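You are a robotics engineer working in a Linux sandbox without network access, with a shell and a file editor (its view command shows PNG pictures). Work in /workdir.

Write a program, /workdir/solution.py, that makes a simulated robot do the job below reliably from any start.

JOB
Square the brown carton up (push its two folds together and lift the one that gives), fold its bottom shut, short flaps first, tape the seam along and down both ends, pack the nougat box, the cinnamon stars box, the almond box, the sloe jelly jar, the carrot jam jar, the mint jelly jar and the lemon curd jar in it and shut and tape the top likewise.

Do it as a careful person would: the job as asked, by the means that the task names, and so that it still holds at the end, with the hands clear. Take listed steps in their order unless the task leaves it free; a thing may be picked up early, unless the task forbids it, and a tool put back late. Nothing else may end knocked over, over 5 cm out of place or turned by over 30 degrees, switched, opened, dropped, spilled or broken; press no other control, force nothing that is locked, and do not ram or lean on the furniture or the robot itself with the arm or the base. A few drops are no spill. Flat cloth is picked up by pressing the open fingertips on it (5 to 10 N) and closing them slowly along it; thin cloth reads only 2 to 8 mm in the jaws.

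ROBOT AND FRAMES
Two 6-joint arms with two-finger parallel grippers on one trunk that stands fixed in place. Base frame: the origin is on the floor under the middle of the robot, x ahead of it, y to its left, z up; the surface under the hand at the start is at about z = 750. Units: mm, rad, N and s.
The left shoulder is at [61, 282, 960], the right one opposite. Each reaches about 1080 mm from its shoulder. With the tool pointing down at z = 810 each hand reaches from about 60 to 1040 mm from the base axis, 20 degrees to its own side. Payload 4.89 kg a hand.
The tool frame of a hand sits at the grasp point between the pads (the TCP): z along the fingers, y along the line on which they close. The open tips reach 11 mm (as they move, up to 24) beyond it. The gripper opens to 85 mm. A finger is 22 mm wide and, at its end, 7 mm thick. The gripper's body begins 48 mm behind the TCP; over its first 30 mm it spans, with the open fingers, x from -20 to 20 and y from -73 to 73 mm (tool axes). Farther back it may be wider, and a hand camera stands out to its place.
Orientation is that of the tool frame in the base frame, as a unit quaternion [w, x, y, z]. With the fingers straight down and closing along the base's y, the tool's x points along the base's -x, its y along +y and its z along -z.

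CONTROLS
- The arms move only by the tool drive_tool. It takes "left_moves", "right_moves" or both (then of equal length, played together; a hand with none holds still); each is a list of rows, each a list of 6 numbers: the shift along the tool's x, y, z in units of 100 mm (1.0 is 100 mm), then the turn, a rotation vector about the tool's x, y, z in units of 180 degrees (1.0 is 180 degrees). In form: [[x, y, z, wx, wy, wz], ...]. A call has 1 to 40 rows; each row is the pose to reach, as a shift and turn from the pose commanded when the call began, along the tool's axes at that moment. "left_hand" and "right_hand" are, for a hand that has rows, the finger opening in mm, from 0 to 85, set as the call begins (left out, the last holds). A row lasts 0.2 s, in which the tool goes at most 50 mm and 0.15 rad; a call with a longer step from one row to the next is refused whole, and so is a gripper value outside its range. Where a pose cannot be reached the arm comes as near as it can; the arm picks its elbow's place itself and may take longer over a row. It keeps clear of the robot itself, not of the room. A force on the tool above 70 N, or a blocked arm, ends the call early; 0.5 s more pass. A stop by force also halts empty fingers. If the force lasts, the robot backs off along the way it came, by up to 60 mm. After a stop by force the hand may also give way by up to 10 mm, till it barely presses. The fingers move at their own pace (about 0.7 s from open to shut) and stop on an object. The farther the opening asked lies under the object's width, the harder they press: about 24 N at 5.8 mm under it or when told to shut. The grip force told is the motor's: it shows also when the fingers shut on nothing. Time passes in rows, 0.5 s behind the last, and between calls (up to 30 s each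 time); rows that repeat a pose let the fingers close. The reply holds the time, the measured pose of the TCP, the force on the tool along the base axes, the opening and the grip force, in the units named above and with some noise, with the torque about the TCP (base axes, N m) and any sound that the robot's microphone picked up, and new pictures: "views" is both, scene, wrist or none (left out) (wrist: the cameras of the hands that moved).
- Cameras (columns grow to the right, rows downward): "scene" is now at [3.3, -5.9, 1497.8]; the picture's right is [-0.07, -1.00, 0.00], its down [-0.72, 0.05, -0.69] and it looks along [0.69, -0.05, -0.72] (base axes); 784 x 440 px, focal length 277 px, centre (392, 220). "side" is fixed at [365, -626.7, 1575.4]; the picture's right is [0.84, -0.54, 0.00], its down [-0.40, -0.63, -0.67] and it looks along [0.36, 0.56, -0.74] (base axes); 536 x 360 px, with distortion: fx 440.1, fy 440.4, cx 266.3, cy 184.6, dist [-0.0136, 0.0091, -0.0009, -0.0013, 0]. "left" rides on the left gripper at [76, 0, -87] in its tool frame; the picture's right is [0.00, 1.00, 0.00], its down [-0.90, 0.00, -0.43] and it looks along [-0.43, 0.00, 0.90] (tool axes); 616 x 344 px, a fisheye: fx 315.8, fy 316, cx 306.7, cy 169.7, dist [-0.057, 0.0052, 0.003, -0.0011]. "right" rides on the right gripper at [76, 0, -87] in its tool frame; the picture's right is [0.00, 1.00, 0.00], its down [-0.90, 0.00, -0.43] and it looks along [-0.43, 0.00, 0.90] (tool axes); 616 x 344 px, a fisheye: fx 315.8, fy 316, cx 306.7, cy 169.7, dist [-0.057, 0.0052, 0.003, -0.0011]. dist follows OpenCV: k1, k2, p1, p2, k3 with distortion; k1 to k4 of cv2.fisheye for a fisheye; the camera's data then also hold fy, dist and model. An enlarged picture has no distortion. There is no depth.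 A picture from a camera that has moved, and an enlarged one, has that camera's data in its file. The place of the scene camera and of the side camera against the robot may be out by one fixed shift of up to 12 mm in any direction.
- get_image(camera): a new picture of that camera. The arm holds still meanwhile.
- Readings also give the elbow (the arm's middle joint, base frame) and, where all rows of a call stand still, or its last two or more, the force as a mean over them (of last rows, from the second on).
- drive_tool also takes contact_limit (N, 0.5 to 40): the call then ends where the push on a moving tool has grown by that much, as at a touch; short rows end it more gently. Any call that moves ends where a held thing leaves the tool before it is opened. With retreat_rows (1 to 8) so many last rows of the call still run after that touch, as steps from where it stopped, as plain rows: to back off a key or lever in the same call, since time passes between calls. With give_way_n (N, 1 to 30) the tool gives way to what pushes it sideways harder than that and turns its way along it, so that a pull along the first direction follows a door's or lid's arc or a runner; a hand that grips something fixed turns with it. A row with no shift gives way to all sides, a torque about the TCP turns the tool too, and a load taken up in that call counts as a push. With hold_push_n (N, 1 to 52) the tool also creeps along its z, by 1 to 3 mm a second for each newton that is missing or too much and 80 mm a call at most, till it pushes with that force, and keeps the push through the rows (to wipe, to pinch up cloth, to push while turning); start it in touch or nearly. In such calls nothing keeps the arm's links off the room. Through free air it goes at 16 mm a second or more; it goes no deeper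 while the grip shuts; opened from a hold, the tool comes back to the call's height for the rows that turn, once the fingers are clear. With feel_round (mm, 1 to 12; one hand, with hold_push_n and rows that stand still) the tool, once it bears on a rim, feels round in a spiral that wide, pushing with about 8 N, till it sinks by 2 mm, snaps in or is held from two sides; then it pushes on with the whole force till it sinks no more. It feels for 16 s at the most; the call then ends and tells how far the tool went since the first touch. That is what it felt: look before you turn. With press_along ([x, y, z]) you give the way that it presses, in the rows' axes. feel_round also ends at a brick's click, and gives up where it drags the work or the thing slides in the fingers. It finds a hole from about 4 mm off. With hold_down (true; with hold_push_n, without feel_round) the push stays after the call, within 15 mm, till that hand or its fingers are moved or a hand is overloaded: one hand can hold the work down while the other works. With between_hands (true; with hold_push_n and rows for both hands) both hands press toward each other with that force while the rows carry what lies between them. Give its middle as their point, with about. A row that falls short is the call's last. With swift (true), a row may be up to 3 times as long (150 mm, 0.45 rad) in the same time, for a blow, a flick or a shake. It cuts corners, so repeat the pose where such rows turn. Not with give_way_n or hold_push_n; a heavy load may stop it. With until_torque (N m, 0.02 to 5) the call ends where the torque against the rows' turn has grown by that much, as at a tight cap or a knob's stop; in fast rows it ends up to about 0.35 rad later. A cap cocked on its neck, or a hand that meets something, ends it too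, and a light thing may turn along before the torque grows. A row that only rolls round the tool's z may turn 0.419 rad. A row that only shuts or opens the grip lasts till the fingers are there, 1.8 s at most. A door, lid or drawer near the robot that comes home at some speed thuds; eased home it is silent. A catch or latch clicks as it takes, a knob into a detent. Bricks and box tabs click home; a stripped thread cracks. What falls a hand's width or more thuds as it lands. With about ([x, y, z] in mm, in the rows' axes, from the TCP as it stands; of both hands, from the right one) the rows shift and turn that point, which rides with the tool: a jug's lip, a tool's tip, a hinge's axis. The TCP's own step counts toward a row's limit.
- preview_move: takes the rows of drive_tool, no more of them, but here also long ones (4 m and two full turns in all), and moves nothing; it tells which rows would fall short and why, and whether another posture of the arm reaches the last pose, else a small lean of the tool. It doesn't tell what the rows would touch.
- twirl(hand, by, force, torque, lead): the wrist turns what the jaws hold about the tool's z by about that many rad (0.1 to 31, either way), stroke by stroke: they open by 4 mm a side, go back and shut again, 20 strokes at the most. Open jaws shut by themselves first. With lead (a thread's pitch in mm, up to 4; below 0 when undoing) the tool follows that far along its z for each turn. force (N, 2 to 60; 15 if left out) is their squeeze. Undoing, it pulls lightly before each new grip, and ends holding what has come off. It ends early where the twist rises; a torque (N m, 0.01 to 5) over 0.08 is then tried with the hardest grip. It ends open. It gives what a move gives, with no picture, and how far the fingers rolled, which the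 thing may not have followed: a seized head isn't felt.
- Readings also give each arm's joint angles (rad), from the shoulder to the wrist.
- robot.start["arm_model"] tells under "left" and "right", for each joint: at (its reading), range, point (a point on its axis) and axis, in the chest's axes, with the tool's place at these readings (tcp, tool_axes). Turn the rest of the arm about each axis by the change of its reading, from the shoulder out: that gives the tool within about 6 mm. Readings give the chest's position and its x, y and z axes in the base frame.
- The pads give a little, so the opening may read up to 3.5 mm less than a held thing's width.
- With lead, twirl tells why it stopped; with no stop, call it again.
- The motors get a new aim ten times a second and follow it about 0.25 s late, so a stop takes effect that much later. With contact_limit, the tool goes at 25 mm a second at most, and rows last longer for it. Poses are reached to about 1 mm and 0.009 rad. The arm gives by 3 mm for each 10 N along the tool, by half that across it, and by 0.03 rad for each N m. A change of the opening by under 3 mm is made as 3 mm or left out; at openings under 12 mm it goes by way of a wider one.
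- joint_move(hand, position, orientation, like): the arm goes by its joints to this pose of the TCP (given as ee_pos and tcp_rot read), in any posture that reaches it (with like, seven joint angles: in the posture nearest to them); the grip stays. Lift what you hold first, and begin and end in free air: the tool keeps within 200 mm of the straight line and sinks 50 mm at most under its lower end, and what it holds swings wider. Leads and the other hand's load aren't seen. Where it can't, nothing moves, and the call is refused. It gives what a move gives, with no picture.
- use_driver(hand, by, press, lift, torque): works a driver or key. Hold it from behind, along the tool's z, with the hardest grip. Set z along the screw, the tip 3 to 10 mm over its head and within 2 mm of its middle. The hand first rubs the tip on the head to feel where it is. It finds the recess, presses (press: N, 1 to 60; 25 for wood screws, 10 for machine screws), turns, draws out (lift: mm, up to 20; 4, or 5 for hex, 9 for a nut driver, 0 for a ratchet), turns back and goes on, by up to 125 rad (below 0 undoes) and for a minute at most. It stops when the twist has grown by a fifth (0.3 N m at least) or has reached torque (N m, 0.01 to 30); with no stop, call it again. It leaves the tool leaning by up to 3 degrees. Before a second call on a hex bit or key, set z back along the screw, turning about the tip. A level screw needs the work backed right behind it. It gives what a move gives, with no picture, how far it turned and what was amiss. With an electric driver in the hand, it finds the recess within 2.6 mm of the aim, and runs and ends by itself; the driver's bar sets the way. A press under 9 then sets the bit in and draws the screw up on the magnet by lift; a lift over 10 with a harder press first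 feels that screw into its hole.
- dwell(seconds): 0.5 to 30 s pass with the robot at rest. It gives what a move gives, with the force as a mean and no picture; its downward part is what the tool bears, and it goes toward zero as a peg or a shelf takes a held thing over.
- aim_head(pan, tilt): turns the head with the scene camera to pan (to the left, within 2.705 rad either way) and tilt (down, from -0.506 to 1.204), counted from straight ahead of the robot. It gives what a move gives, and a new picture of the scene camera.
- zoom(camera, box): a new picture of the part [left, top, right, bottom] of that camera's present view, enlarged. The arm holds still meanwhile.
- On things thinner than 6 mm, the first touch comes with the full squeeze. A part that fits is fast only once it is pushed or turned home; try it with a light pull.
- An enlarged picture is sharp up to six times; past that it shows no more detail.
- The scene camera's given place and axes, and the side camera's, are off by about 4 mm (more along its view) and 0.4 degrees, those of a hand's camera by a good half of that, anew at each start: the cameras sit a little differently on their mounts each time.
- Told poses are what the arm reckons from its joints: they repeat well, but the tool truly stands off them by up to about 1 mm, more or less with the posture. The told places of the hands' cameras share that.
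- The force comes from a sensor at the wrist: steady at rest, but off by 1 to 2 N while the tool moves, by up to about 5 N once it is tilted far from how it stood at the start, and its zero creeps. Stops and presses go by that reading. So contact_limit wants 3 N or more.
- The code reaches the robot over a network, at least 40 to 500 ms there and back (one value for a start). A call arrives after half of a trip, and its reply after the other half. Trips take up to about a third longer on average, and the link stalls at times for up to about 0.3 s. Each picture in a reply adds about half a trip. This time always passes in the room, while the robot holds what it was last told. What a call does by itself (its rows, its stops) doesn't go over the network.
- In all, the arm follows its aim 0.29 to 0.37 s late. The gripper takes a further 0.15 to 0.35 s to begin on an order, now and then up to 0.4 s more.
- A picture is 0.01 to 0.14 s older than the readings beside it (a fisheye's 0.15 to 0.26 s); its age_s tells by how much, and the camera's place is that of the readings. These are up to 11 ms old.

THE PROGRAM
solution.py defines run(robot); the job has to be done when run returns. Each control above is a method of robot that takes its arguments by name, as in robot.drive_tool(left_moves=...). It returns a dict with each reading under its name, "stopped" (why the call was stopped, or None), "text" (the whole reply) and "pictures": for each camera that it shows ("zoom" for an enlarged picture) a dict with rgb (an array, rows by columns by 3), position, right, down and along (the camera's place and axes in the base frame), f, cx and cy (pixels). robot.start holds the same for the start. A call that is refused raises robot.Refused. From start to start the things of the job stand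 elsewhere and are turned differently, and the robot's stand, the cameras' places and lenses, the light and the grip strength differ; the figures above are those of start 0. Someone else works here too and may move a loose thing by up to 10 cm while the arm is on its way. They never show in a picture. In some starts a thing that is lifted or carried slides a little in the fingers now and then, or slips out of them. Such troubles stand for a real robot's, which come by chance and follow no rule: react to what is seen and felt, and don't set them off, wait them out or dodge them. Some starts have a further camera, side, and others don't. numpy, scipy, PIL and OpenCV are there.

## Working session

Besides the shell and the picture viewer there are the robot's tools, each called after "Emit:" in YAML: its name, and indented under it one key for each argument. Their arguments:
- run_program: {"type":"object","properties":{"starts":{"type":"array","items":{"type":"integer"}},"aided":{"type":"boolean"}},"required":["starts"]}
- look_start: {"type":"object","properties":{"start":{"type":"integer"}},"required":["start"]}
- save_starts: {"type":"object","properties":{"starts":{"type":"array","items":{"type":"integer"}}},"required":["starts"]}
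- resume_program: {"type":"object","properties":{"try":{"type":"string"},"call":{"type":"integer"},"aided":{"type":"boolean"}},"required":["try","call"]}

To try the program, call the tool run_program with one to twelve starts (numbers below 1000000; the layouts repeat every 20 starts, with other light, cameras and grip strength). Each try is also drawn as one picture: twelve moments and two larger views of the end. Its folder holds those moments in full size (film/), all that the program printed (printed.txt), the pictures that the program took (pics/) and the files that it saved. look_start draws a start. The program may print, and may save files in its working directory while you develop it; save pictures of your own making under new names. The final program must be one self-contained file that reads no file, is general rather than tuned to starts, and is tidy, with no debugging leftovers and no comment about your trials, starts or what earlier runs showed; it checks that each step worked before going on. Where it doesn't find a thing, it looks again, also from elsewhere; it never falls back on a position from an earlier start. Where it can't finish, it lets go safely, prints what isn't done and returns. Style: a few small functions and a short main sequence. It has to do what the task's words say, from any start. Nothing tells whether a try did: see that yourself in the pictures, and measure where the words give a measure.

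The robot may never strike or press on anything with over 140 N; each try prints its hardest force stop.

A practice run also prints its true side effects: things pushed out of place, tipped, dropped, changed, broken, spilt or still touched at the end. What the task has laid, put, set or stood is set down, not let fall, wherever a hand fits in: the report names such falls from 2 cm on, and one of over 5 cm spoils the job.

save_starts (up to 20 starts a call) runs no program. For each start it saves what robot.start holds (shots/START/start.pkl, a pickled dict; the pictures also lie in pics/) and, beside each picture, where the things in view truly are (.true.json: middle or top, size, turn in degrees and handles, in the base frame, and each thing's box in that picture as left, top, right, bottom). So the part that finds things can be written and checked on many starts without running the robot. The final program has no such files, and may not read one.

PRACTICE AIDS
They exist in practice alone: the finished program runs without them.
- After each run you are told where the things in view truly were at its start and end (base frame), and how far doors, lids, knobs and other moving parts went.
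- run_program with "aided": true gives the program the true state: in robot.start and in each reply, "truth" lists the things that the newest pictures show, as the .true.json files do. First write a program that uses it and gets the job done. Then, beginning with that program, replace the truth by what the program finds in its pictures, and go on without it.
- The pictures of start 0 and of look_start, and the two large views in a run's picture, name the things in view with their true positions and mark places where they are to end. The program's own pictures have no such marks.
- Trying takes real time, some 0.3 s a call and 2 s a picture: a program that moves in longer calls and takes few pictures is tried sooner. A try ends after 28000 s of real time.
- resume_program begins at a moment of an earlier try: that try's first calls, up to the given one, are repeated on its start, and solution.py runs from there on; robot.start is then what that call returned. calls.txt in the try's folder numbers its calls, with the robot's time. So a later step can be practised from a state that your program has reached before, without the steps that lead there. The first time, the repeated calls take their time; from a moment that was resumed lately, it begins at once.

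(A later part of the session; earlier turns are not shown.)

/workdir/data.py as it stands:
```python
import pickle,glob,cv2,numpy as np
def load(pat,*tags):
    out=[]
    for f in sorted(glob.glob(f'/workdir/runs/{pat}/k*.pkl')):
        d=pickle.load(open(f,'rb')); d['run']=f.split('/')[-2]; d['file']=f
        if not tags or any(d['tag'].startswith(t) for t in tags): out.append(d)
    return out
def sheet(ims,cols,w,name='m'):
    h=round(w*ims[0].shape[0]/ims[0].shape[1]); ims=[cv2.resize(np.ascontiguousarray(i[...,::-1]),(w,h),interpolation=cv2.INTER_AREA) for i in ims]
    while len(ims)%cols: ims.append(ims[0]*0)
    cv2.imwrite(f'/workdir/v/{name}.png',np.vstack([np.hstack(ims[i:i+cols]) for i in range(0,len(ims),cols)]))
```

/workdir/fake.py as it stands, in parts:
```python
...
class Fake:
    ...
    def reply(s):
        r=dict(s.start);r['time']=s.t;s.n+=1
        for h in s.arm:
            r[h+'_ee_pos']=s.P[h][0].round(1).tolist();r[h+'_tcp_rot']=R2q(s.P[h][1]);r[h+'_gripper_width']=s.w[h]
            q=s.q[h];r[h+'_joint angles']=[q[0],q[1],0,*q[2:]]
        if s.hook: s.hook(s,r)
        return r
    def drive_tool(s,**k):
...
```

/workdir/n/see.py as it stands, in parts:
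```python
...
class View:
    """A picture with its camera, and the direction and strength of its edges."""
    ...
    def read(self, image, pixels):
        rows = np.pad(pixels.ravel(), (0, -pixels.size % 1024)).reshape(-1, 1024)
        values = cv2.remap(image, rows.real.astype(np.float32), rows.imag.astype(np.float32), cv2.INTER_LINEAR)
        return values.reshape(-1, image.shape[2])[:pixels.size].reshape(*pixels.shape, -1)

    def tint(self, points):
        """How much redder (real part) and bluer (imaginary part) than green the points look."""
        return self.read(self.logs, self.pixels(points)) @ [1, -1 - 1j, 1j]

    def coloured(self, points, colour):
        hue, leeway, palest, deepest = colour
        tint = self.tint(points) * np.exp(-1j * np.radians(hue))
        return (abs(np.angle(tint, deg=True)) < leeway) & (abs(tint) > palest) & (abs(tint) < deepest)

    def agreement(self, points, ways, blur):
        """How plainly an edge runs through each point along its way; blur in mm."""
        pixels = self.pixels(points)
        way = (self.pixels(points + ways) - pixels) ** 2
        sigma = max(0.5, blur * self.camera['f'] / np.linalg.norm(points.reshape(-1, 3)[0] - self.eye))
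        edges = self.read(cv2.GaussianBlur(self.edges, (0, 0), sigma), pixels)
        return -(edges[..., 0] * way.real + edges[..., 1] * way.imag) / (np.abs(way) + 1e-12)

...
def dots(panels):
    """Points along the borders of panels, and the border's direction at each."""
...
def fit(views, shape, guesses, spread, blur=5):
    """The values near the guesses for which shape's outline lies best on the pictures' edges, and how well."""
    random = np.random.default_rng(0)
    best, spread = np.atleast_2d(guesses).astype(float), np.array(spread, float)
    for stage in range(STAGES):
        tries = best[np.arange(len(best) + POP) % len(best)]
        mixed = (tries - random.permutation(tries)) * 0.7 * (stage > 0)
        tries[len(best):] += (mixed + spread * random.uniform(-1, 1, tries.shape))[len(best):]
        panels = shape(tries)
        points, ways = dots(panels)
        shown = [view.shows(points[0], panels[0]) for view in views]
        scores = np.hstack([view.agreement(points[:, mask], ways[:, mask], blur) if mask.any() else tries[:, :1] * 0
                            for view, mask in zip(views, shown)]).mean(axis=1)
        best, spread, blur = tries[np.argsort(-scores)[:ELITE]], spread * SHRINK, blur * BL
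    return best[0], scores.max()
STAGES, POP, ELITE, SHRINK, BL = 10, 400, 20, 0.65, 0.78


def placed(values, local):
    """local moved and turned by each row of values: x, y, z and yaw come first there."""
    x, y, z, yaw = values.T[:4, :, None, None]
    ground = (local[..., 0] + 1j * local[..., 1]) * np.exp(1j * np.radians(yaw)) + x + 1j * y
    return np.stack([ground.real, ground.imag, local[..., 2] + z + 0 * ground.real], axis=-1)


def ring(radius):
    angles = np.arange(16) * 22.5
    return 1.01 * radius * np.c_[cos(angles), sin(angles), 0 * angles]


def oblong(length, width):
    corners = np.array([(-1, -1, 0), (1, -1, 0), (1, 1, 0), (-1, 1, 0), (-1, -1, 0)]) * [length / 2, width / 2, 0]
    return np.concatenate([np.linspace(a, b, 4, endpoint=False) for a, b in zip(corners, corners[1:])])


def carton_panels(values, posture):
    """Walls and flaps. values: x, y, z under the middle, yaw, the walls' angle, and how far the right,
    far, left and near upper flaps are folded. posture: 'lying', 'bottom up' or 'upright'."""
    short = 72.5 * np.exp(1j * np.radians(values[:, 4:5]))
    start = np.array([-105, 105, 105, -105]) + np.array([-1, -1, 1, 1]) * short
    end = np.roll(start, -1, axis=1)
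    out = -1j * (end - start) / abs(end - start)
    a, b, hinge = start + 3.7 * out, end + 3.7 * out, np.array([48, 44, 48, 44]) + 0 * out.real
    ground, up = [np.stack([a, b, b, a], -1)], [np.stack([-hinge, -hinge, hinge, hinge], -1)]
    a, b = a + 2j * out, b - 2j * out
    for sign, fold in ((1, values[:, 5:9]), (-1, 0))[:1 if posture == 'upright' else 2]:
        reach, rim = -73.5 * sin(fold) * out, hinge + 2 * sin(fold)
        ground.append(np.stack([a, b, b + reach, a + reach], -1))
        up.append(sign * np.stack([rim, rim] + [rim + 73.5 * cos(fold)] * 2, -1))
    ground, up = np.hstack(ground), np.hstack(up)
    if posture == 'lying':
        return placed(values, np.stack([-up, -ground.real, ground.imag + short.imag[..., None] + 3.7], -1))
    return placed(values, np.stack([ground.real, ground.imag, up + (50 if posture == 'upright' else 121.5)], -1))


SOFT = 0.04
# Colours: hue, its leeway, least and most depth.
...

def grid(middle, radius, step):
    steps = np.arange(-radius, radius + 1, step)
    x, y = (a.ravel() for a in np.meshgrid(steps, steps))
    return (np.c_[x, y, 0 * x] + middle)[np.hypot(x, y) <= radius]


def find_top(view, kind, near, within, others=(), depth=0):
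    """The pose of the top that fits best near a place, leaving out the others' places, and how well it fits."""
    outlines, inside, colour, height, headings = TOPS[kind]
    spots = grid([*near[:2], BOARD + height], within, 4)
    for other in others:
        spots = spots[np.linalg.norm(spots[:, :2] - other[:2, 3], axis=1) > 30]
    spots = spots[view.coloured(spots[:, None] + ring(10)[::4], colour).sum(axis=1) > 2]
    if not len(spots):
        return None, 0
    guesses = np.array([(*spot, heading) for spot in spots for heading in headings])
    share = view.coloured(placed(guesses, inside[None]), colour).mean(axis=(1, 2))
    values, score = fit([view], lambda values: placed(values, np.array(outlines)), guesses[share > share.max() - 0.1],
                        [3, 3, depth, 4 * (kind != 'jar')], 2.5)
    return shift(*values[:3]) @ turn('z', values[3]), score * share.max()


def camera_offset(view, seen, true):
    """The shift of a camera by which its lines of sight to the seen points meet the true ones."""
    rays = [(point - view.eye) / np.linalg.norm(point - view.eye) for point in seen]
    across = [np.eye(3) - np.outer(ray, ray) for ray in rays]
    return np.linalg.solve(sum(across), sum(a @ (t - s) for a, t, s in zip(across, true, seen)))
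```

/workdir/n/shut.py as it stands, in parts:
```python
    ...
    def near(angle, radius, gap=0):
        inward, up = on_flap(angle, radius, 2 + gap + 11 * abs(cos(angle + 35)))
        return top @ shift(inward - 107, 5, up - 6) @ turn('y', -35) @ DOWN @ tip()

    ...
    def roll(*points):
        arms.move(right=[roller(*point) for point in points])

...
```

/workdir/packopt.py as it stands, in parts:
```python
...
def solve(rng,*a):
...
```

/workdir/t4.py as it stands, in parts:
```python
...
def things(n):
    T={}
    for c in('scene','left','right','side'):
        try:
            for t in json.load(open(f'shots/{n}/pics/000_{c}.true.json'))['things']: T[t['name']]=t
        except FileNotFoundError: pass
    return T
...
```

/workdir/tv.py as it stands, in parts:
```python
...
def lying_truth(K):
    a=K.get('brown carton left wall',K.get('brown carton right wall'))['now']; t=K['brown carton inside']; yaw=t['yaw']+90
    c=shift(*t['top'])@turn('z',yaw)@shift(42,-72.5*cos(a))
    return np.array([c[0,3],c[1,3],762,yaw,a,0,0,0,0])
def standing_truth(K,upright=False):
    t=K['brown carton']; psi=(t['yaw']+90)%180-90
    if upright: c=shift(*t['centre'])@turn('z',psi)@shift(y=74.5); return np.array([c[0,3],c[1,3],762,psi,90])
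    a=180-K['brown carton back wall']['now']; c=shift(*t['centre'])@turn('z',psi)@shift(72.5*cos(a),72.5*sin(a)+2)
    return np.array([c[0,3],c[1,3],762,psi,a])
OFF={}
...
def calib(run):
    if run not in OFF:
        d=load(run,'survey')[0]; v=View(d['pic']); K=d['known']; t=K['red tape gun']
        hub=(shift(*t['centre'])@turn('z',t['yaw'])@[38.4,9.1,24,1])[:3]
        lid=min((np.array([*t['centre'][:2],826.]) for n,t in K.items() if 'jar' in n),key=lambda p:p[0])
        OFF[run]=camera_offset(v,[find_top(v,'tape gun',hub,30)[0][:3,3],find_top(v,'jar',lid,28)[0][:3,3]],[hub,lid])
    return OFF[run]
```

View /workdir/v/m.png

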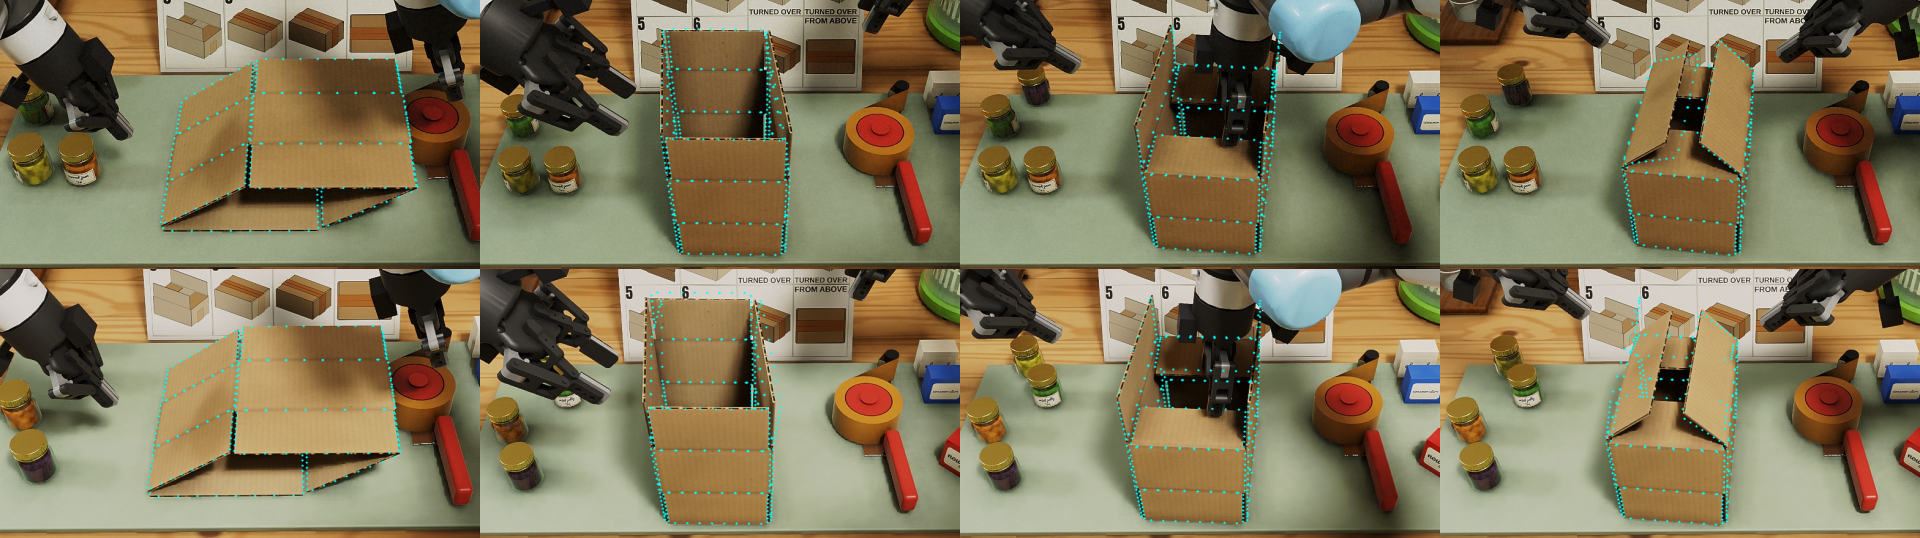

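```bash
cd /workdir && cat t4.py; cat fake.py; python3 -c "
from data import *
D=load('030*','taped','far','end','packed','creased','shorts','boxes','left','gun')
print([d['tag'] for d in D])
sheet([D[i]['pic']['rgb'] for i in (0,1,2,7,8,9,10,11,12,13,14)],4,480)
"
```

```text
import json,numpy as np
exec(open('n/lib.py').read())
def things(n):
    T={}
    for c in('scene','left','right','side'):
        try:
            for t in json.load(open(f'shots/{n}/pics/000_{c}.true.json'))['things']: T[t['name']]=t
        except FileNotFoundError: pass
    return T
prof=[(11,7,24),(11,10,7),(11,14,-13),(12,21,-21),(14,28,-30),(14,62,-63),(20,62,-78)]
P=[]
for (a,b,c),(d,e,f) in zip(prof,prof[1:]):
    for t in np.linspace(0,1,6):
        x,y,z=a+(d-a)*t,b+(e-b)*t,c+(f-c)*t
        P+=[(sx*x,sy*y,z,1) for sx in(1,-1) for sy in np.linspace(-1,1,7)]
P+=[(x,y,z,1) for x,z in((65,-70),(88.6,-81),(100.7,-106)) for y in(-17,0,17)];P=np.array(P).T
def clear(x,L0,A0,A1,L1,jars,up=0):
    m=99,None
    for ang,sq,dz in [(2,-4,z) for z in(60,40,20,0)]+[(a,np.interp(a,[0,6,14,30],[11,10,5,0]),0) for a in(8,14,20,25,30,40,55,70,80,92)]:
        lean=np.interp(ang,[A0,A1,55,90],[L0,0,0,L1]);z=22*sin(max(lean,0))-2+up*max(lean,0)/L1
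        y=145*cos(min(ang,55))+210+(4*sin(ang) if ang<70 else (4-z*cos(ang))/sin(ang))
        Q=(shift(655+x,-113+y-sq,766+z+dz)@turn('x',-lean)@turn('z',-90)@DOWN@shift(11,0,-24))@P
        for j in jars:
            d=np.maximum(np.hypot(Q[0]-j[0],Q[1]-j[1])-25.5,Q[2]-826).min()
            if d<m[0]: m=round(d),ang
    return m
for n in range(20):
    T=things(n);o=np.array(T['brown carton inside']['top'])-(613,137,838)
    jars=[(np.array(t['centre'])-o)[:2] for k,t in T.items() if 'jar' in k]
    near=[j.round().astype(int).tolist() for j in jars if 200<j[1]<305 and j[0]<780]
    print(n,near,'now',clear(-20,0,10,25,25,jars),'|',*[(x,clear(x,-20,14,40,25,jars,8)) for x in(-35,-20,0,20)])
"kinematic dry run of solution.py: checks row limits, reach and clearances, no physics"
import sys,pickle,json,runpy
exec(open('/workdir/off.py').read())
class Refused(Exception): pass
class Fake:
    Refused=Refused
    def __init__(s,n):
        s.start=pickle.load(open(f'/workdir/shots/{n}/start.pkl','rb'));T={}
        for c in('scene','left','right','side'):
            for t in json.load(open(f'/workdir/shots/{n}/pics/000_{c}.true.json'))['things']: T[t['name']]=t
        s.T=T;s.o=o=V(*T['brown carton inside']['top'])-V(613,137,838)
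        s.start['truth']=list(T.values());s.arm=ARM
        s.q={h:Arm(s.start,h).at.copy() for h in s.arm};s.P={h:(np.array(s.start[h+'_ee_pos']),q2R(s.start[h+'_tcp_rot'])) for h in s.arm}
        s.t=0;s.n=0;s.w={h:85 for h in s.arm};s.hook=None;s.verbose=False
        s.obs={k:(V(*t['centre']),V(*t['size'])/2*(V(.9,.9,1) if 'jar' in k else 1),t['yaw']) for k,t in T.items() if 'jar' in k or 'box' in k}
        s.obs.update(board=(V(665,20,756)+o,V(180,420,6),0),leaflet=(V(955,20,880)+o,V(60,210,135),0),leaffoot=(V(955,20,790)+o,V(97,210,40),0),table=(V(855,20,735)+o,V(400,900,15),0),trunk=(V(50,0,770),V(110,520,30),0),mast=(V(-10,0,1200),V(25,25,400),0),roll=(V(695,-191,791)+o,V(50,50,29),0))
    def reply(s):
        r=dict(s.start);r['time']=s.t;s.n+=1
        for h in s.arm:
            r[h+'_ee_pos']=s.P[h][0].round(1).tolist();r[h+'_tcp_rot']=R2q(s.P[h][1]);r[h+'_gripper_width']=s.w[h]
            q=s.q[h];r[h+'_joint angles']=[q[0],q[1],0,*q[2:]]
        if s.hook: s.hook(s,r)
        return r
    def drive_tool(s,**k):
        P0=dict(s.P);n=len(k.get('left_moves') or k['right_moves']);assert n<=40;bad={};near={};T=0
        lim=3 if k.get('swift') else 1
        for i in range(n):
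            dt=.2
            for h in s.arm:
                if h+'_moves' not in k: continue
                assert len(k[h+'_moves'])==n
                m=np.array(k[h+'_moves'][i]);p=P0[h][0]+P0[h][1]@m[:3]*100;R=P0[h][1]@Rot.from_rotvec(m[3:]*np.pi).as_matrix()
                w=Rot.from_matrix(s.P[h][1].T@R).as_rotvec();d=np.linalg.norm(p-s.P[h][0])
                if 'contact_limit' in k: dt=max(dt,d/25)
                if d>50*lim or (np.linalg.norm(w)>.15*lim and not(np.hypot(*w[:2])<1e-3 and abs(w[2])<.419)): print('  !! ROW TOO LONG call',s.n+1,h,i,d,np.linalg.norm(w))
                s.P[h]=(p,R);q0=s.q[h];(q,ok),=s.arm[h].track([(p,R)],q0);s.q[h]=q
                if not ok or abs(np.sin(q[4]))<.25 or q[2]<.45 or q[2]>2.8 or abs(q[5])>2.93 or np.abs(q-q0).max()>.6: bad[h]=(i,bool(ok),q)
                w1=k.get(h+'_hand',s.w[h]);s.w[h]+=np.clip(w1-s.w[h],-25,25)*(i>0)
            T+=dt
            L={h:np.vstack([body(h,s.q[h])[:-7],hand(*s.P[h],s.w[h])]) for h in s.arm}
            G={'arms':gap(L['left'],L['right'])-4}
            for h in L:
                for nm,ob in s.obs.items(): G[h[0]+'-'+nm]=boxgap(L[h][7:],*ob)+(6 if nm=='board' else 0)
            for nm,g in G.items():
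                if g<8 and g<near.get(nm,(99,))[0]: near[nm]=(round(g),i)
        for h in s.arm: s.w[h]=k.get(h+'_hand',s.w[h])
        if bad: print('  !! REACH call',s.n+1,bad)
        if near: print('  !! near call',s.n+1,near)
        s.t+=T+.8;return s.reply()
    def __getattr__(s,name):
        def f(**k): s.t+=k.get('seconds',.5);return s.reply()
        return f
if __name__=='__main__':
    F=Fake(int(sys.argv[1]))
    if len(sys.argv)>2: exec(sys.argv[2])
    runpy.run_path('/workdir/solution.py',{'FAKE':F})['run'](F);print('time',F.t,'calls',F.n)
['boxes', 'left sloe jelly jar', 'packed', 'left carrot jam jar', 'packed', 'left mint jelly jar', 'packed', 'left lemon curd jar', 'packed', 'shorts', 'creased', 'gun', 'far', 'taped', 'end']
```

View /workdir/v/m.png

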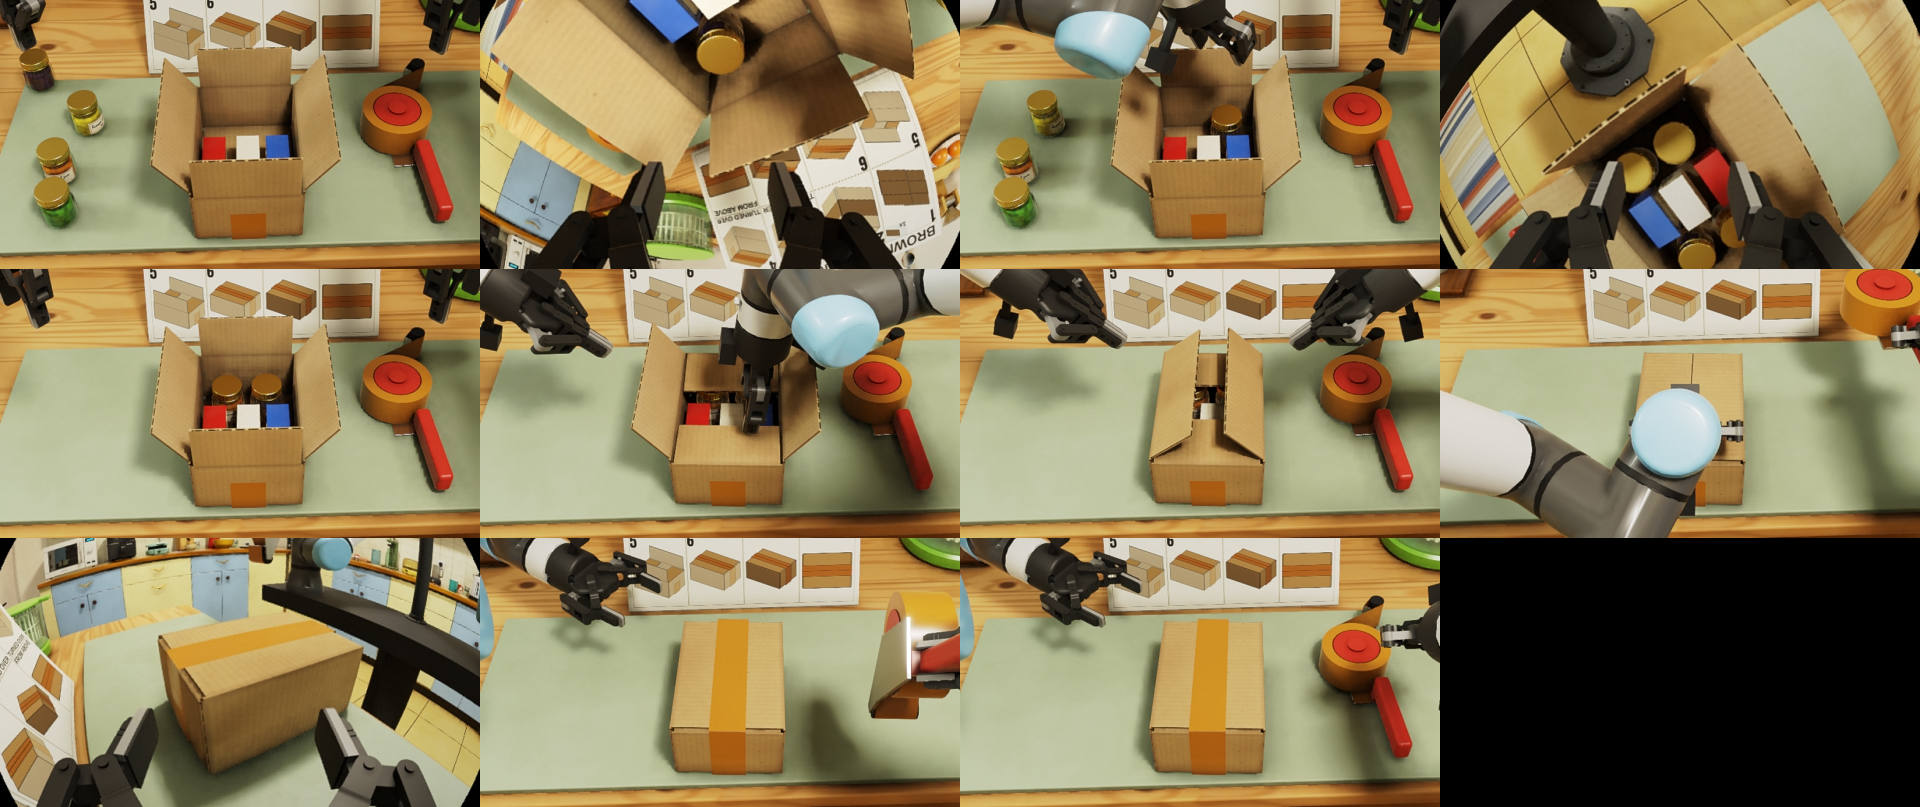

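```bash
cd /workdir && for s in 25 31 37; do grep -h FAILED runs/032_start$s/log.txt | cut -c1-900; done; tail -5 runs/032_start25/calls.txt | cut -c1-400; python3 t4.py | cut -c1-200; grep -rh "heard" runs/030_start14/printed.txt | cut -c1-400 | tail -8
```

```text
FAILED a pose was out of reach t=29.3 w=249 L [407.7, 62.5, 836.4] F[0.4, -1.9, -0.1] w38.0 | R [407.7, -150.1, 834.9] F[-1.0, 1.7, 1.0] w38.0 | ["right hand out of reach, approached as far as the arm can: row 17 (row 17: the arm would meet the robot's body; short by 10.0 mm and 0.122 rad)"]
FAILED a pose was out of reach t=22.6 w=195 L [455.2, -8.5, 825.6] F[-0.3, -2.6, 0.9] w38.1 | R [454.1, -208.8, 818.0] F[-1.5, -0.8, 3.2] w38.1 | ["right hand out of reach, approached as far as the arm can: row 18 (row 18: the arm would meet the robot's body; short by 5.0 mm and 0.052 rad)"]
FAILED a pose was out of reach t=26.2 w=213 L [454.0, -1.5, 825.8] F[0.6, -1.4, 2.8] w38.0 | R [453.5, -202.3, 817.9] F[-0.2, 0.6, 1.9] w38.0 | ["right hand out of reach, approached as far as the arm can: row 18 (row 18: the arm would meet the robot's body; short by 5.0 mm and 0.052 rad)"]
13 23.9 s get_image
14 24.6 s zoom
15 29.3 s drive_tool
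16 29.8 s get_image
17 30.6 s zoom
0 [[630, 303]] now (0, 92) | (-35, (8, 92)) (-20, (8, 92)) (0, (8, 92)) (20, (8, 92))
1 [] now (25, 2) | (-35, (30, 92)) (-20, (33, 92)) (0, (13, 92)) (20, (8, 92))
2 [[672, 283]] now (-9, 2) | (-35, (11, 92)) (-20, (8, 2)) (0, (-6, 2)) (20, (-9, 2))
3 [] now (27, 92) | (-35, (26, 92)) (-20, (27, 92)) (0, (31, 92)) (20, (31, 92))
4 [] now (42, 92) | (-35, (42, 92)) (-20, (42, 92)) (0, (26, 92)) (20, (23, 92))
5 [] now (0, 92) | (-35, (8, 92)) (-20, (8, 92)) (0, (8, 92)) (20, (8, 92))
6 [[566, 293]] now (10, 2) | (-35, (12, 92)) (-20, (24, 92)) (0, (26, 92)) (20, (26, 92))
7 [] now (0, 92) | (-35, (8, 92)) (-20, (8, 92)) (0, (15, 92)) (20, (24, 80))
8 [] now (18, 92) | (-35, (8, 92)) (-20, (19, 92)) (0, (26, 92)) (20, (26, 92))
9 [] now (18, 92) | (-35, (26, 92)) (-20, (26, 92)) (0, (29, 92)) (20, (31, 92))
10 [[550, 272]] now (12, 2) | (-35, (13, 2)) (-20, (18, 92)) (0, (11, 92)) (20, (8, 92))
11 [[725, 296]] now (12, 92) | (-35, (12, 92)) (-20, (12, 92)) (0, (12, 92)) (20, (8, 92))
12 [[722, 289], [532, 297]] now (15, 92) | (-35, (15, 92)) (-20, (15, 92)) (0, (22, 92)) (20, (8, 92))
13 [[746, 303]] now (18, 92) | (-35, (16, 92)) (-20, (22, 92)) (0, (26, 92)) (20, (26, 92))
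14 [] now (0, 92) | (-35, (8, 92)) (-20, (8, 92)) (0, (8, 92)) (20, (9, 92))
15 [[555, 299]] now (17, 2) | (-35, (23, 92)) (-20, (28, 92)) (0, (26, 92)) (20, (22, 92))
16 [] now (21, 92) | (-35, (26, 92)) (-20, (26, 92)) (0, (26, 92)) (20, (26, 92))
17 [] now (18, 92) | (-35, (8, 92)) (-20, (20, 92)) (0, (26, 92)) (20, (26, 92))
18 [[718, 287]] now (13, 2) | (-35, (8, 92)) (-20, (15, 92)) (0, (20, 2)) (20, (8, 92))
19 [[759, 302]] now (25, 2) | (-35, (28, 92)) (-20, (38, 92)) (0, (37, 92)) (20, (30, 92))
 bear 11.0 6.8 t=352.8 w=856 L [530.0, 7.1, 881.8] F[-0.2, 0.6, 19.1] w58.9 | R [765.2, -4.4, 1005.3] F[6.6, 3.0, -2.3] w22.0 | ['heard: rip']
wall t=354.4 w=870 L [530.0, 7.1, 881.8] F[-0.1, 0.6, 18.9] w58.9 | R [765.3, -5.3, 1047.0] F[5.2, 2.6, -3.5] w22.4 | ['heard: rip']
 bear 5.0 8.1 t=358.0 w=902 L [529.9, 7.0, 881.8] F[0.3, 0.3, 18.2] w58.5 | R [636.2, 2.2, 1060.3] F[-2.8, 3.6, 5.3] w22.0 | ['heard: rip']
top t=359.8 w=918 L [530.0, 7.0, 881.8] F[0.2, 0.5, 18.5] w58.5 | R [565.7, 5.7, 1059.8] F[-0.6, 3.3, 2.9] w22.0 | ['heard: rip']
round t=371.1 w=1011 L [683.3, 33.3, 885.5] F[-3.9, -0.8, 19.0] w0.0 | R [332.6, 17.2, 995.6] F[-3.3, 3.4, -2.9] w22.0 | ['heard: rip, rip']
 bear 8.0 4.4 t=372.5 w=1025 L [683.4, 33.3, 885.5] F[-3.2, -0.8, 18.6] w0.0 | R [344.6, 17.3, 995.1] F[-7.7, 4.2, -3.2] w22.0 | ['heard: rip']
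cut t=376.7 w=1065 L [683.8, 33.2, 885.7] F[-1.5, -1.1, 18.5] w0.0 | R [395.1, 15.2, 985.5] F[-7.9, 4.6, -4.7] w22.8 | ['heard: rip, snap, rip, snap']
heard heard: ripheard: ripheard: ripheard: ripheard: rip, ripheard: ripheard: rip, snap, rip, snap
```

```bash
cd /workdir && mkdir -p old && cp n/*.py old/ && cat > n/lib.py <<'E'
"""Two arms set a flat carton up, tape its bottom, pack it, and shut and tape its top."""
import re
from functools import partial

import cv2
import numpy as np
from scipy.optimize import linear_sum_assignment
from scipy.spatial.transform import Rotation

HANDS = ('left', 'right')
SIDE = {'left': 1, 'right': -1}
BOARD = 762
BOXES = ('nougat box', 'cinnamon stars box', 'almond box')
JARS = ('sloe jelly jar', 'carrot jam jar', 'mint jelly jar', 'lemon curd jar')
GUN = 'tape gun'


class Failed(Exception):
    """A step did not work."""


def require(condition, trouble):
    if not condition:
        raise Failed(trouble)


# ---------------------------------------------------------------- poses (4 x 4, mm and degrees)

inv, norm = np.linalg.inv, np.linalg.norm


def shift(x=0.0, y=0.0, z=0.0):
    pose = np.eye(4)
    pose[:3, 3] = x, y, z
    return pose


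def turn(axis, degrees):
    pose = np.eye(4)
    pose[:3, :3] = Rotation.from_euler(axis, degrees, degrees=True).as_matrix()
    return pose


def sin(degrees):
    return np.sin(np.radians(degrees))


def cos(degrees):
    return np.cos(np.radians(degrees))


def yaw_of(pose):
    return np.degrees(np.arctan2(pose[1, 0], pose[0, 0]))


def apart(a, b):
    return norm((a - b)[:3, 3])


def rotvec(a, b):
    return Rotation.from_matrix(a[:3, :3].T @ b[:3, :3]).as_rotvec()


def blend(a, b, part):
    pose = a.copy()
    pose[:3, 3] += part * (b - a)[:3, 3]
    pose[:3, :3] = a[:3, :3] @ Rotation.from_rotvec(part * rotvec(a, b)).as_matrix()
    return pose


def tip(opening=0):
    """From the fingertips back to the TCP."""
    return shift(z=13 * (opening / 85) ** 2 - 24)


DOWN = turn('y', 180)


def unwound(start, end):
    """The way from one downward pose to another on which the wrist does not wind up."""
    a, b = (yaw_of(pose @ DOWN) for pose in (start, end))
    return [shift(*(start + end)[:3, 3] / 2) @ turn('z', (a + b) / 2) @ DOWN] * int(abs(a - b) > 150) + [end]


# ---------------------------------------------------------------- the two arms

class Arms:
    def __init__(self, robot):
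        self.robot, self.reply = robot, robot.start
        self.aim = {hand: self.pose(hand) for hand in HANDS}
        self.carrying = set()
        self.heard = ''

    def pose(self, hand):
        pose = shift(*self.reply[hand + '_ee_pos'])
        pose[:3, :3] = Rotation.from_quat(np.roll(self.reply[hand + '_tcp_rot'], -1)).as_matrix()
        return pose

    def force(self, hand):
        return np.array(self.reply[hand + '_ft_force'])

    def width(self, hand):
        return self.reply[hand + '_gripper_width']

    def moved(self, hand, x=0.0, y=0.0, z=0.0):
        return shift(x, y, z) @ self.aim[hand]

    def move(self, left=None, right=None, grip=None, step=48, **options):
        """Take the hands through their poses side by side; true if a touch ended the move."""
        goals = {hand: np.reshape(poses, (-1, 4, 4)) for hand, poses in zip(HANDS, (left, right)) if poses is not None}
        rows = {hand: [self.aim[hand]] for hand in goals}
        for k in range(max(map(len, goals.values()))):
            legs = {hand: (rows[hand][-1], poses[min(k, len(poses) - 1)]) for hand, poses in goals.items()}
            count = int(max(max(apart(a, b) / step, norm(rotvec(a, b)) / 0.145) for a, b in legs.values())) + 1
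            for hand, (a, b) in legs.items():
                rows[hand] += [blend(a, b, (i + 1) / count) for i in range(count)]
        options.update({hand + '_hand': float(opening) for hand, opening in (grip or {}).items()})
        return any(self.drive({hand: poses[first:first + 40] for hand, poses in rows.items()}, options)
                   for first in range(1, len(rows[hand]), 40))

    def drive(self, rows, options):
        moves = {hand + '_moves': [[*map(float, (inv(self.aim[hand]) @ pose)[:3, 3] / 100),
                                    *map(float, rotvec(self.aim[hand], pose) / np.pi)] for pose in poses]
                 for hand, poses in rows.items()}
        self.reply = self.robot.drive_tool(**moves, **options)
        text, stopped = self.reply['text'], self.reply['stopped'] or ''
        self.heard += ' '.join(re.findall('heard: .*', text))
        touched = 'as much as was asked' in stopped
        for hand, poses in rows.items():
            short = f'{hand} hand out of reach' in text and apart(self.pose(hand), poses[-1]) > 3
            self.aim[hand] = self.pose(hand) if short or stopped and not touched else poses[-1].copy()
            if touched:
                self.aim[hand][:3, 3] = self.pose(hand)[:3, 3]
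        parted = re.search(r'row (\d+) \((\w+) hand\): the held thing left', stopped)
        if parted and parted[2] not in self.carrying:      # fingertips that only pressed on something came off it
            return self.move(**{hand: poses[int(parted[1]) - 1:] for hand, poses in rows.items()}, **options)
        require(touched or not stopped, stopped)
        require(all(float(mm) < 15 for mm in re.findall(r'short by ([\d.]+) mm', text)), 'a pose was out of reach')
        return touched

    def grip(self, **openings):
        self.move(**{hand: [self.aim[hand]] * 3 for hand in openings}, grip=openings)

    def settle(self, *hands):
        """Let hands that are in free air come to rest, and go on from where they truly are."""
        self.reply = self.robot.dwell(seconds=0.5)
        for hand in hands:
            self.aim[hand] = shift(*(self.pose(hand) - self.aim[hand])[:3, 3]) @ self.aim[hand]

    def park(self, *hands):
        """Go straight up clear of the work, then aside, out of the scene camera's view."""
        self.move(**{hand: [self.moved(hand, z=max(0, 1040 - self.aim[hand][2, 3])), *unwound(
            self.aim[hand], shift(540, 20 + 340 * SIDE[hand], 1130) @ turn('z', -60 * SIDE[hand]) @ DOWN)] for hand in hands})

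    def press_down(self, hand, newtons):
        """Go down till the hand bears on the work with about that force."""
        for _ in range(4):
            missing = newtons - self.force(hand)[2]
            if abs(missing) < 0.2 * newtons:
                return
            self.move(**{hand: [self.moved(hand, z=-np.clip(0.35 * missing, -5, 5))] * 2})
        require(self.force(hand)[2] > newtons / 2, 'the hand found nothing to press on')

E
python3 - <<'E'
s=open('/workdir/n/see.py').read()
s=s.replace("STAGES, POP, ELITE, SHRINK, BL = 10, 400, 20, 0.65, 0.78\n","").replace("range(STAGES)","range(10)").replace("+ POP","+ 400").replace(":ELITE]",":20]").replace("* SHRINK","* 0.65").replace("* BL","* 0.78").replace("SOFT * ","0.04 * ").replace("np.linalg.norm","norm")
a=s.index("SOFT = 0.04")
s=s[:a]+'''def grid(middle, radius, step):
    steps = np.arange(-radius, radius + 1, step)
    x, y = (a.ravel() for a in np.meshgrid(steps, steps))
    return (np.c_[x, y, 0 * x] + middle)[np.hypot(x, y) <= radius]


# Colours: hue, its leeway, least and most depth.
RED, BLUE, WHITE, GOLD = (-12, 16, 0.6, 3), (127, 30, 0.3, 3), (-65, 27, 0, 0.38), (-75, 11, 0.7, 1.3)
CARD = (-67, 14, 0.25, 0.95)
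FILLINGS = dict(zip(JARS, ((10, 50, 0.1, 0.6), (-55, 11, 0.8, 3), (-125, 25, 0.45, 3), (-88, 9, 0.7, 3))))
BOX, LID, HANDLE = oblong(62, 34), ring(22.3), np.array([-125, -26.3, -10])
# The tops of the loose things: outlines, points inside, their colour, height, and headings to try.
TOPS = {**{name: ([BOX], np.r_[0.78 * BOX, 0.35 * BOX], colour, 60, range(0, 180, 12))
           for name, colour in zip(BOXES, (RED, BLUE, WHITE))},
        **{name: ([LID], 0.7 * LID, GOLD, 64, [0]) for name in JARS},
        GUN: ([ring(55), ring(38), oblong(132, 21) + HANDLE], np.r_[ring(28), oblong(100, 6) + HANDLE], RED, 53,
              range(0, 360, 3))}


def fit_top(view, name, guesses, spread):
    """The pose of a thing's top, or None if its outline is not there."""
    values, score = fit([view], partial(placed, local=np.array(TOPS[name][0])), guesses, spread, 2.5)
    return shift(*values[:3]) @ turn('z', values[3]) if score > 0.25 else None


def refit_top(view, name, pose, within=12, depth=0):
    """A top close to where it was seen before; its colour may be lost in a glare."""
    spots = grid(pose[:3, 3], within, 3)
    found = fit_top(view, name, np.c_[spots, [yaw_of(pose)] * len(spots)], [3, 3, depth, 4 * (name not in JARS)])
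    return found


def find_top(view, name, near, within, others):
    """A top anywhere within a distance of a place, leaving out the places of other things."""
    _, inside, colour, height, headings = TOPS[name]
    spots = grid([*near[:2, 3], BOARD + height], within, 4)
    for other in others:
        spots = spots[norm(spots[:, :2] - other[:2, 3], axis=1) > 30]
    spots = spots[view.coloured(spots[:, None] + ring(10)[::4], colour).sum(axis=1) > 2]
    if not len(spots):
        return None
    guesses = np.array([(*spot, heading) for spot in spots for heading in headings])
    share = view.coloured(placed(guesses, inside[None]), colour).mean(axis=(1, 2))
    likely = guesses[share > share.max() - 0.1]
    return fit_top(view, name, likely, [3, 3, 0, 4 * (name not in JARS)]) if share.max() > 0.7 else None


def name_jars(view, lids):
    """Tell the jars apart by what shows through the glass."""
    glass = np.array([(-24 * cos(a), 24 * sin(a), z) for a in range(-70, 71, 10) for z in range(-56, -21, 4)])
    shares = [[view.coloured(lid[:3, 3] + glass, FILLINGS[name]).mean() for lid in lids] for name in JARS]
    return {name: lids[k] for name, k in zip(JARS, linear_sum_assignment(np.sqrt(shares), maximize=True)[1])}


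def fit_carton(view, posture, guess, within, turns):
    """The values of carton_panels near a guess, and how well they fit."""
    shape, lying = partial(carton_panels, posture=posture), posture == 'lying'
    guesses = np.array([(*spot, guess[3] + a, *guess[4:]) for spot in grid(guess[:3], within, 10) for a in turns])
    if within > 50:
        corners = shape(guesses)
        share = view.coloured(corners.mean(axis=2), CARD).mean(axis=1)
        guesses = np.r_[[guess], guesses[np.argsort(-share)[:3000]]]
    else:
        guesses = np.r_[[guess], guesses]
    values, score = fit([view], shape, guesses, [7, 7, 0, 4, 8, 0, 0, 0, 0])
    if lying:
        return values, score
    for flap in range(4):
        tries = np.tile(values, (70, 1))
        tries[:, 5 + flap] = np.linspace(-65, 107.5, 70)
        scores = view.agreement(*dots(shape(tries)[:, 4 + flap, None]), 1.2).mean(axis=1)
        values = tries[np.argmax(scores - abs(tries[:, 5 + flap] - guess[5 + flap]) / 1500)]
    return fit([view], shape, values, [3, 3, 0, 1.5, 1.5, 2, 2, 2, 2], 2)


def camera_offset(view, seen, true):
    """The shift of a camera by which its lines of sight to the seen points meet the true ones."""
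    rays = [(point - view.eye) / norm(point - view.eye) for point in seen]
    across = [np.eye(3) - np.outer(ray, ray) for ray in rays]
    return np.linalg.solve(sum(across), sum(a @ (t - s) for a, t, s in zip(across, true, seen)))
'''
open('/workdir/n/see.py','w').write(s)
s=open('/workdir/tv.py').read()
s=s.replace("find_top(v,'tape gun',hub,30)[0][:3,3],find_top(v,'jar',lid,28)[0][:3,3]","find_top(v,GUN,shift(*hub),30,[])[:3,3],find_top(v,JARS[0],shift(*lid),28,[])[:3,3]").replace("    if run not in OFF:\n","    if run.startswith('030'): return np.array(O30)\n    if run not in OFF:\n").replace("OFF={}","OFF={};O30=[0,0,0]")
open('/workdir/tv.py','w').write(s)
E
cat > t9.py <<'E'
from tv import *
import tv
ims=[]
for run in sorted({d['run'] for d in load('032*','survey')}):
    o=calib(run); s=run[-2:]; t0=time.time()
    for d in load(run,'survey','tube','yawed','shorts','creased'):
        v=View(d['pic'],o); K=d['known']; tag=d['tag']
        if tag=='survey':
            g=lying_truth(K); w,q=fit_carton(v,'lying',[600,20,762,0,2,0,0,0,0],240,range(-20,21,5)); s+=f' |{tag[0]} {(w-g)[[0,1,3,4]]} q{q*100:.0f} {time.time()-t0:.1f}s'
            lids=[shift(*K[n]['centre'][:2],826) for n in JARS]; r=name_jars(v,lids); s+=' jars '+''.join(str([l is r[n] for l in lids].index(True)) for n in JARS)
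        elif tag=='tube':
            g=lying_truth(K); w,q=fit_carton(v,'lying',g+[8,-9,0,2,4,0,0,0,0],30,(-7,0,7)); s+=f' |{tag[0]} {(w-g)[[0,1,3,4]]} q{q*100:.0f}'
            s+=' x%.0f'%(100*fit_carton(v,'bottom up',[g[0]-50,g[1],762,0,90,0,0,0,0],30,(-14,-7,0,7,14))[1])
        else:
            if K['brown carton']['centre'][2]<870: continue
            g=standing_truth(K)
            f={'yawed':[0,0,0,0],'shorts':[0,90,0,90],'creased':[45,88,45,88]}[tag]
            w,q=fit_carton(v,'bottom up',[*(g+[10,-12,0,7,0])[:4],90,*f],30,(-14,-7,0,7,14)); s+=f' |{tag[0]} {(w[:5]-g)[[0,1,3,4]].round()} q{q*100:.0f} %s'%w[5:].round().astype(int)
            if tag!='shorts': s+=' x%.0f'%(100*fit_carton(v,'upright',[*g[:4],90,*f],30,(-14,-7,0,7,14))[1])
    print(s.replace('. ',' ').replace('  ',' '),'%.0fs'%(time.time()-t0))
E
python3 t9.py
```

```text
20 |s [ 0.5 0.6 -0.4 0.5] q37 1.0s jars 0123 |t [ 1.1 -0 -0.5 -0.4] q34 x10 |y [ 2 3 1 -2.] q29 [0 3 0 2] x22 |s [ 2 -0 -1 -0.] q28 [ 3 97 0 95] |c [ 2 1 -1 -0.] q31 [45 27 17 70] x22 6s
21 |s [ 0.8 0.5 0.1 -0.4] q37 0.8s jars 0123 |t [ 1.7 -0.3 0.1 -0.8] q34 x9 |y [ 0 1 1 -1.] q33 [ 0 -1 7 3] x24 |s [ 2 -2 -1 -0.] q34 [ 2 99 0 96] |c [-0 -1 1 -1.] q37 [45 88 50 60] x19 5s
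22 |s [ 0.6 0.8 -0.5 -0 ] q35 0.8s jars 0123 |t [ 0.8 0.4 -0.3 -0.3] q31 x13 2s
23 |s [ 0.7 0.6 0.1 -0 ] q37 0.7s jars 0123 |t [ 0.9 -0.3 0.1 -0.5] q34 x15 |y [ 1 1 1 -2.] q28 [0 0 0 3] x23 |s [-0 -3 -1 0.] q27 [ 3 91 -1 96] |c [-0 -0 1 -0.] q31 [46 88 18 68] x22 6s
24 |s [-0.1 0.8 -0.1 0.6] q38 0.9s jars 0123 |t [ 0.1 0.2 -0.4 -0.4] q33 x10 |y [ 2 3 0 -0.] q29 [1 1 7 4] x22 |s [ 1 -1 -1 1.] q32 [ 3 92 -3 95] |c [1 1 0 0.] q31 [47 16 13 60] x22 6s
25 |s [ 1  0.6 0.2 -0.4] q37 0.9s jars 0123 |t [ 0.2 -0 -0.1 -0.7] q36 x10 2s
28 |s [ 0.2 0.4 -0.3 -0 ] q35 0.9s jars 0123 |t [ 0.2 -0.6 -0.2 -0.5] q34 x9 |y [ 2 1 1 -2.] q30 [0 1 0 2] x22 |s [ 1 -0 -0 -1.] q27 [ 2 110  3 94] |c [ 1 -1 -0 -0.] q33 [45 91 18 69] x22 6s
31 |s [ 0.6 -0.6 -0.3 0.4] q36 0.9s jars 0123 |t [ 1.1 -0.1 0.8 -1.1] q32 x13 2s
35 |s [ 0  0.5 -0  0.8] q37 0.8s jars 0123 |t [ 0.1 0 -0.1 -0.4] q34 x13 |y [ 1 2 1 -2.] q30 [0 0 0 0] x24 |s [-1 -0 0 -0.] q29 [ 3 99 -1 95] |c [ 1 -0 0 -0.] q36 [46 88 50 70] x23 6s
36 |s [0.8 0.7 0.2 0.5] q36 0.9s jars 0123 |t [ 0.1 -0.1 0.1 -0.7] q32 x10 |y [ 2 -1 0 -0.] q33 [1 0 1 0] x29 |s [ 1 -0 0 0.] q28 [ 2 98 -1 95] |c [ 1 -0 0 -0.] q38 [45 91 49 73] x20 6s
37 |s [ 1.4 0.1 -0.3 0.2] q37 0.9s jars 0123 |t [ 1.1 -0.1 -0.3 -0.9] q36 x12 2s
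38 |s [ 1.8 0.7 0.1 -1.2] q36 0.8s jars 0123 |t [ 0.7 0.1 -0.3 -0.1] q36 x13 |y [ 1 -1 -0 0.] q29 [1 0 0 1] x25 |s [ 1 -0 1 0.] q27 [ 2 99 -3 95] |c [ 1 0 0 -0.] q37 [46 87 49 65] x23 5s
```

```bash
cd /workdir && sed -i 's|scores - abs(tries\[:, 5 + flap\] - guess\[5 + flap\]) / 1500|scores - np.minimum(abs(tries[:, 5 + flap] - guess[5 + flap]), 30) / 200|' n/see.py && cat > t10.py <<'E'
from tv import *
import tv
for d in load('032*','creased'):
    K=d['known']; v=View(d['pic'],calib(d['run'])); g=standing_truth(K); out=[]
    for f in ([45,88,45,88],[0,0,0,0]):
        w,q=fit_carton(v,'bottom up',[*(g+[10,-12,0,7,0])[:4],90,*f],30,(-14,-7,0,7,14)); out+=[w[5:].round(),'%.2f'%q]
    d=load(d['run'],'yawed')[0]; K=d['known']; v=View(d['pic'],calib(d['run'])); g=standing_truth(K)
    w,q=fit_carton(v,'bottom up',[*(g+[10,-12,0,7,0])[:4],90,45,90,45,90],30,(-14,-7,0,7,14)); out+=['| open, expected shut',w[5:].round(),'%.2f'%q]
    print(d['run'][-2:],*out)
d=load('030*','boxes')[0]; v=View(d['pic']); K=d['known']; t=K['red tape gun']
hub=(shift(*t['centre'])@turn('z',t['yaw'])@[38.4,9.1,24,1])[:3]; lid=np.array([*K['carrot jam jar']['centre'][:2],826.])
o=camera_offset(v,[find_top(v,GUN,shift(*hub),30,[])[:3,3],find_top(v,JARS[0],shift(*lid),28,[])[:3,3]],[hub,lid]); print(o)
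for d in load('030*','boxes','packed','shorts','creased','taped','end'):
    v=View(d['pic'],o); g=standing_truth(d['known'],True); f={'shorts':[-35,90,-35,90],'creased':[45,88,45,88],'taped':[90]*4,'end':[90]*4}.get(d['tag'],[-35,0,-35,0])
    w,q=fit_carton(v,'upright',[*(g+[10,-12,0,7,0])[:4],90,*f],30,(-14,-7,0,7,14)); print(d['tag'],(w[:5]-g),w[5:].round(),'%.2f'%q)
    if d['tag']=='end':
        T=shift(*w[:3])@turn('z',w[3])@shift(z=100)
        def prof(v,pts): return [abs(v.tint((np.array([[x,y,z,1] for y in(-45,-30,-20,-10,0,10,20,30,45)])@T.T)[:,:3])).round(2) for x,z in pts]
        np.set_printoptions(precision=2)
        for r in prof(v,[(100,0),(50,0),(0,0),(-100,0),(-109,-12),(-109,-35)]): print(r)
        for r in prof(View(load('030*','far')[0]['pic']),[(109,-12),(109,-25),(109,-38),(109,-55),(109,-80)]): print('far',r)
E
python3 t10.py
```

```text
20 [45. 88. 50. 85.] 0.38 [-2.  0. 17. -1.] 0.24 | open, expected shut [-1. 92. 41. 93.] 0.26
21 [45. 87. 50. 85.] 0.39 [ 2. -2.  2.  2.] 0.23 | open, expected shut [-0. -0.  7. 84.] 0.30
23 [46. 87. 50. 85.] 0.36 [ -3.  -6.  18. -10.] 0.23 | open, expected shut [-1. 69. 11. 95.] 0.21
24 [46. 88. 50. 85.] 0.37 [ 3.  7. 12.  3.] 0.21 | open, expected shut [ 1. 90.  8. 96.] 0.25
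28 [45. 87. 50. 84.] 0.37 [-3.  2. 18.  1.] 0.25 | open, expected shut [-0. 89. 45. 89.] 0.28
35 [46. 88. 50. 85.] 0.37 [45.  0. 17. -1.] 0.24 | open, expected shut [-0. 94.  1. 92.] 0.25
36 [44. 90. 51. 90.] 0.38 [45.  0. 50.  0.] 0.31 | open, expected shut [  0. 102.  -0.  94.] 0.30
38 [46. 88. 50. 84.] 0.38 [46.  2. 17.  0.] 0.26 | open, expected shut [43. 99. 45. 91.] 0.25
[1.  7.5 7. ]
boxes [ 4.5  0.3  0.  -0.3  0.8] [-35.   1. -36.   0.] 0.29
packed [ 5.2  2.   0.  -0.  -1.6] [-35.   3. -35.   0.] 0.27
packed [ 2.6  0.2  0.  -0.8  1.2] [-31.   1. -34.   2.] 0.28
packed [ 5.7  1.6  0.   0.3 -1.7] [-35.   3. -35.   0.] 0.27
packed [1.2 2.4 0.  0.8 0.2] [-35.   0. -30.   2.] 0.29
shorts [ 2.   0.1  0.  -0.6  0.3] [-32.  99. -35.  96.] 0.28
creased [ 2.2  0.3  0.  -0.8  0.3] [ 48. 100.  50.  86.] 0.40
taped [ 0.8 -0.2  0.  -0.4  0.2] [88. 48. 87. 91.] 0.36
end [ 0.9 -0.2  0.  -0.5  0.2] [89. 48. 88. 92.] 0.35
[0.43 0.43 1.2  1.21 1.21 1.22 1.22 0.43 0.39]
[0.46 0.45 1.23 1.23 1.24 1.22 1.23 0.48 0.5 ]
[0.45 0.45 1.24 1.25 1.23 1.24 1.24 0.48 0.5 ]
[0.41 0.42 1.25 1.25 1.26 1.26 1.26 0.43 0.41]
[0.68 0.68 1.41 1.43 1.38 1.41 1.42 0.67 0.67]
[0.7  0.7  1.4  1.41 1.4  1.4  1.4  0.69 0.69]
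far [0.75 0.8  0.72 0.65 0.6  0.59 0.69 0.73 0.71]
far [0.74 0.75 0.66 0.61 0.6  0.63 0.72 0.75 0.71]
far [0.77 0.69 0.62 0.6  0.61 0.68 0.79 0.76 0.72]
far [0.74 0.67 0.6  0.6  0.66 0.82 0.85 0.74 0.73]
far [0.71 0.78 0.83 0.85 0.86 0.89 0.8  0.69 0.67]
```

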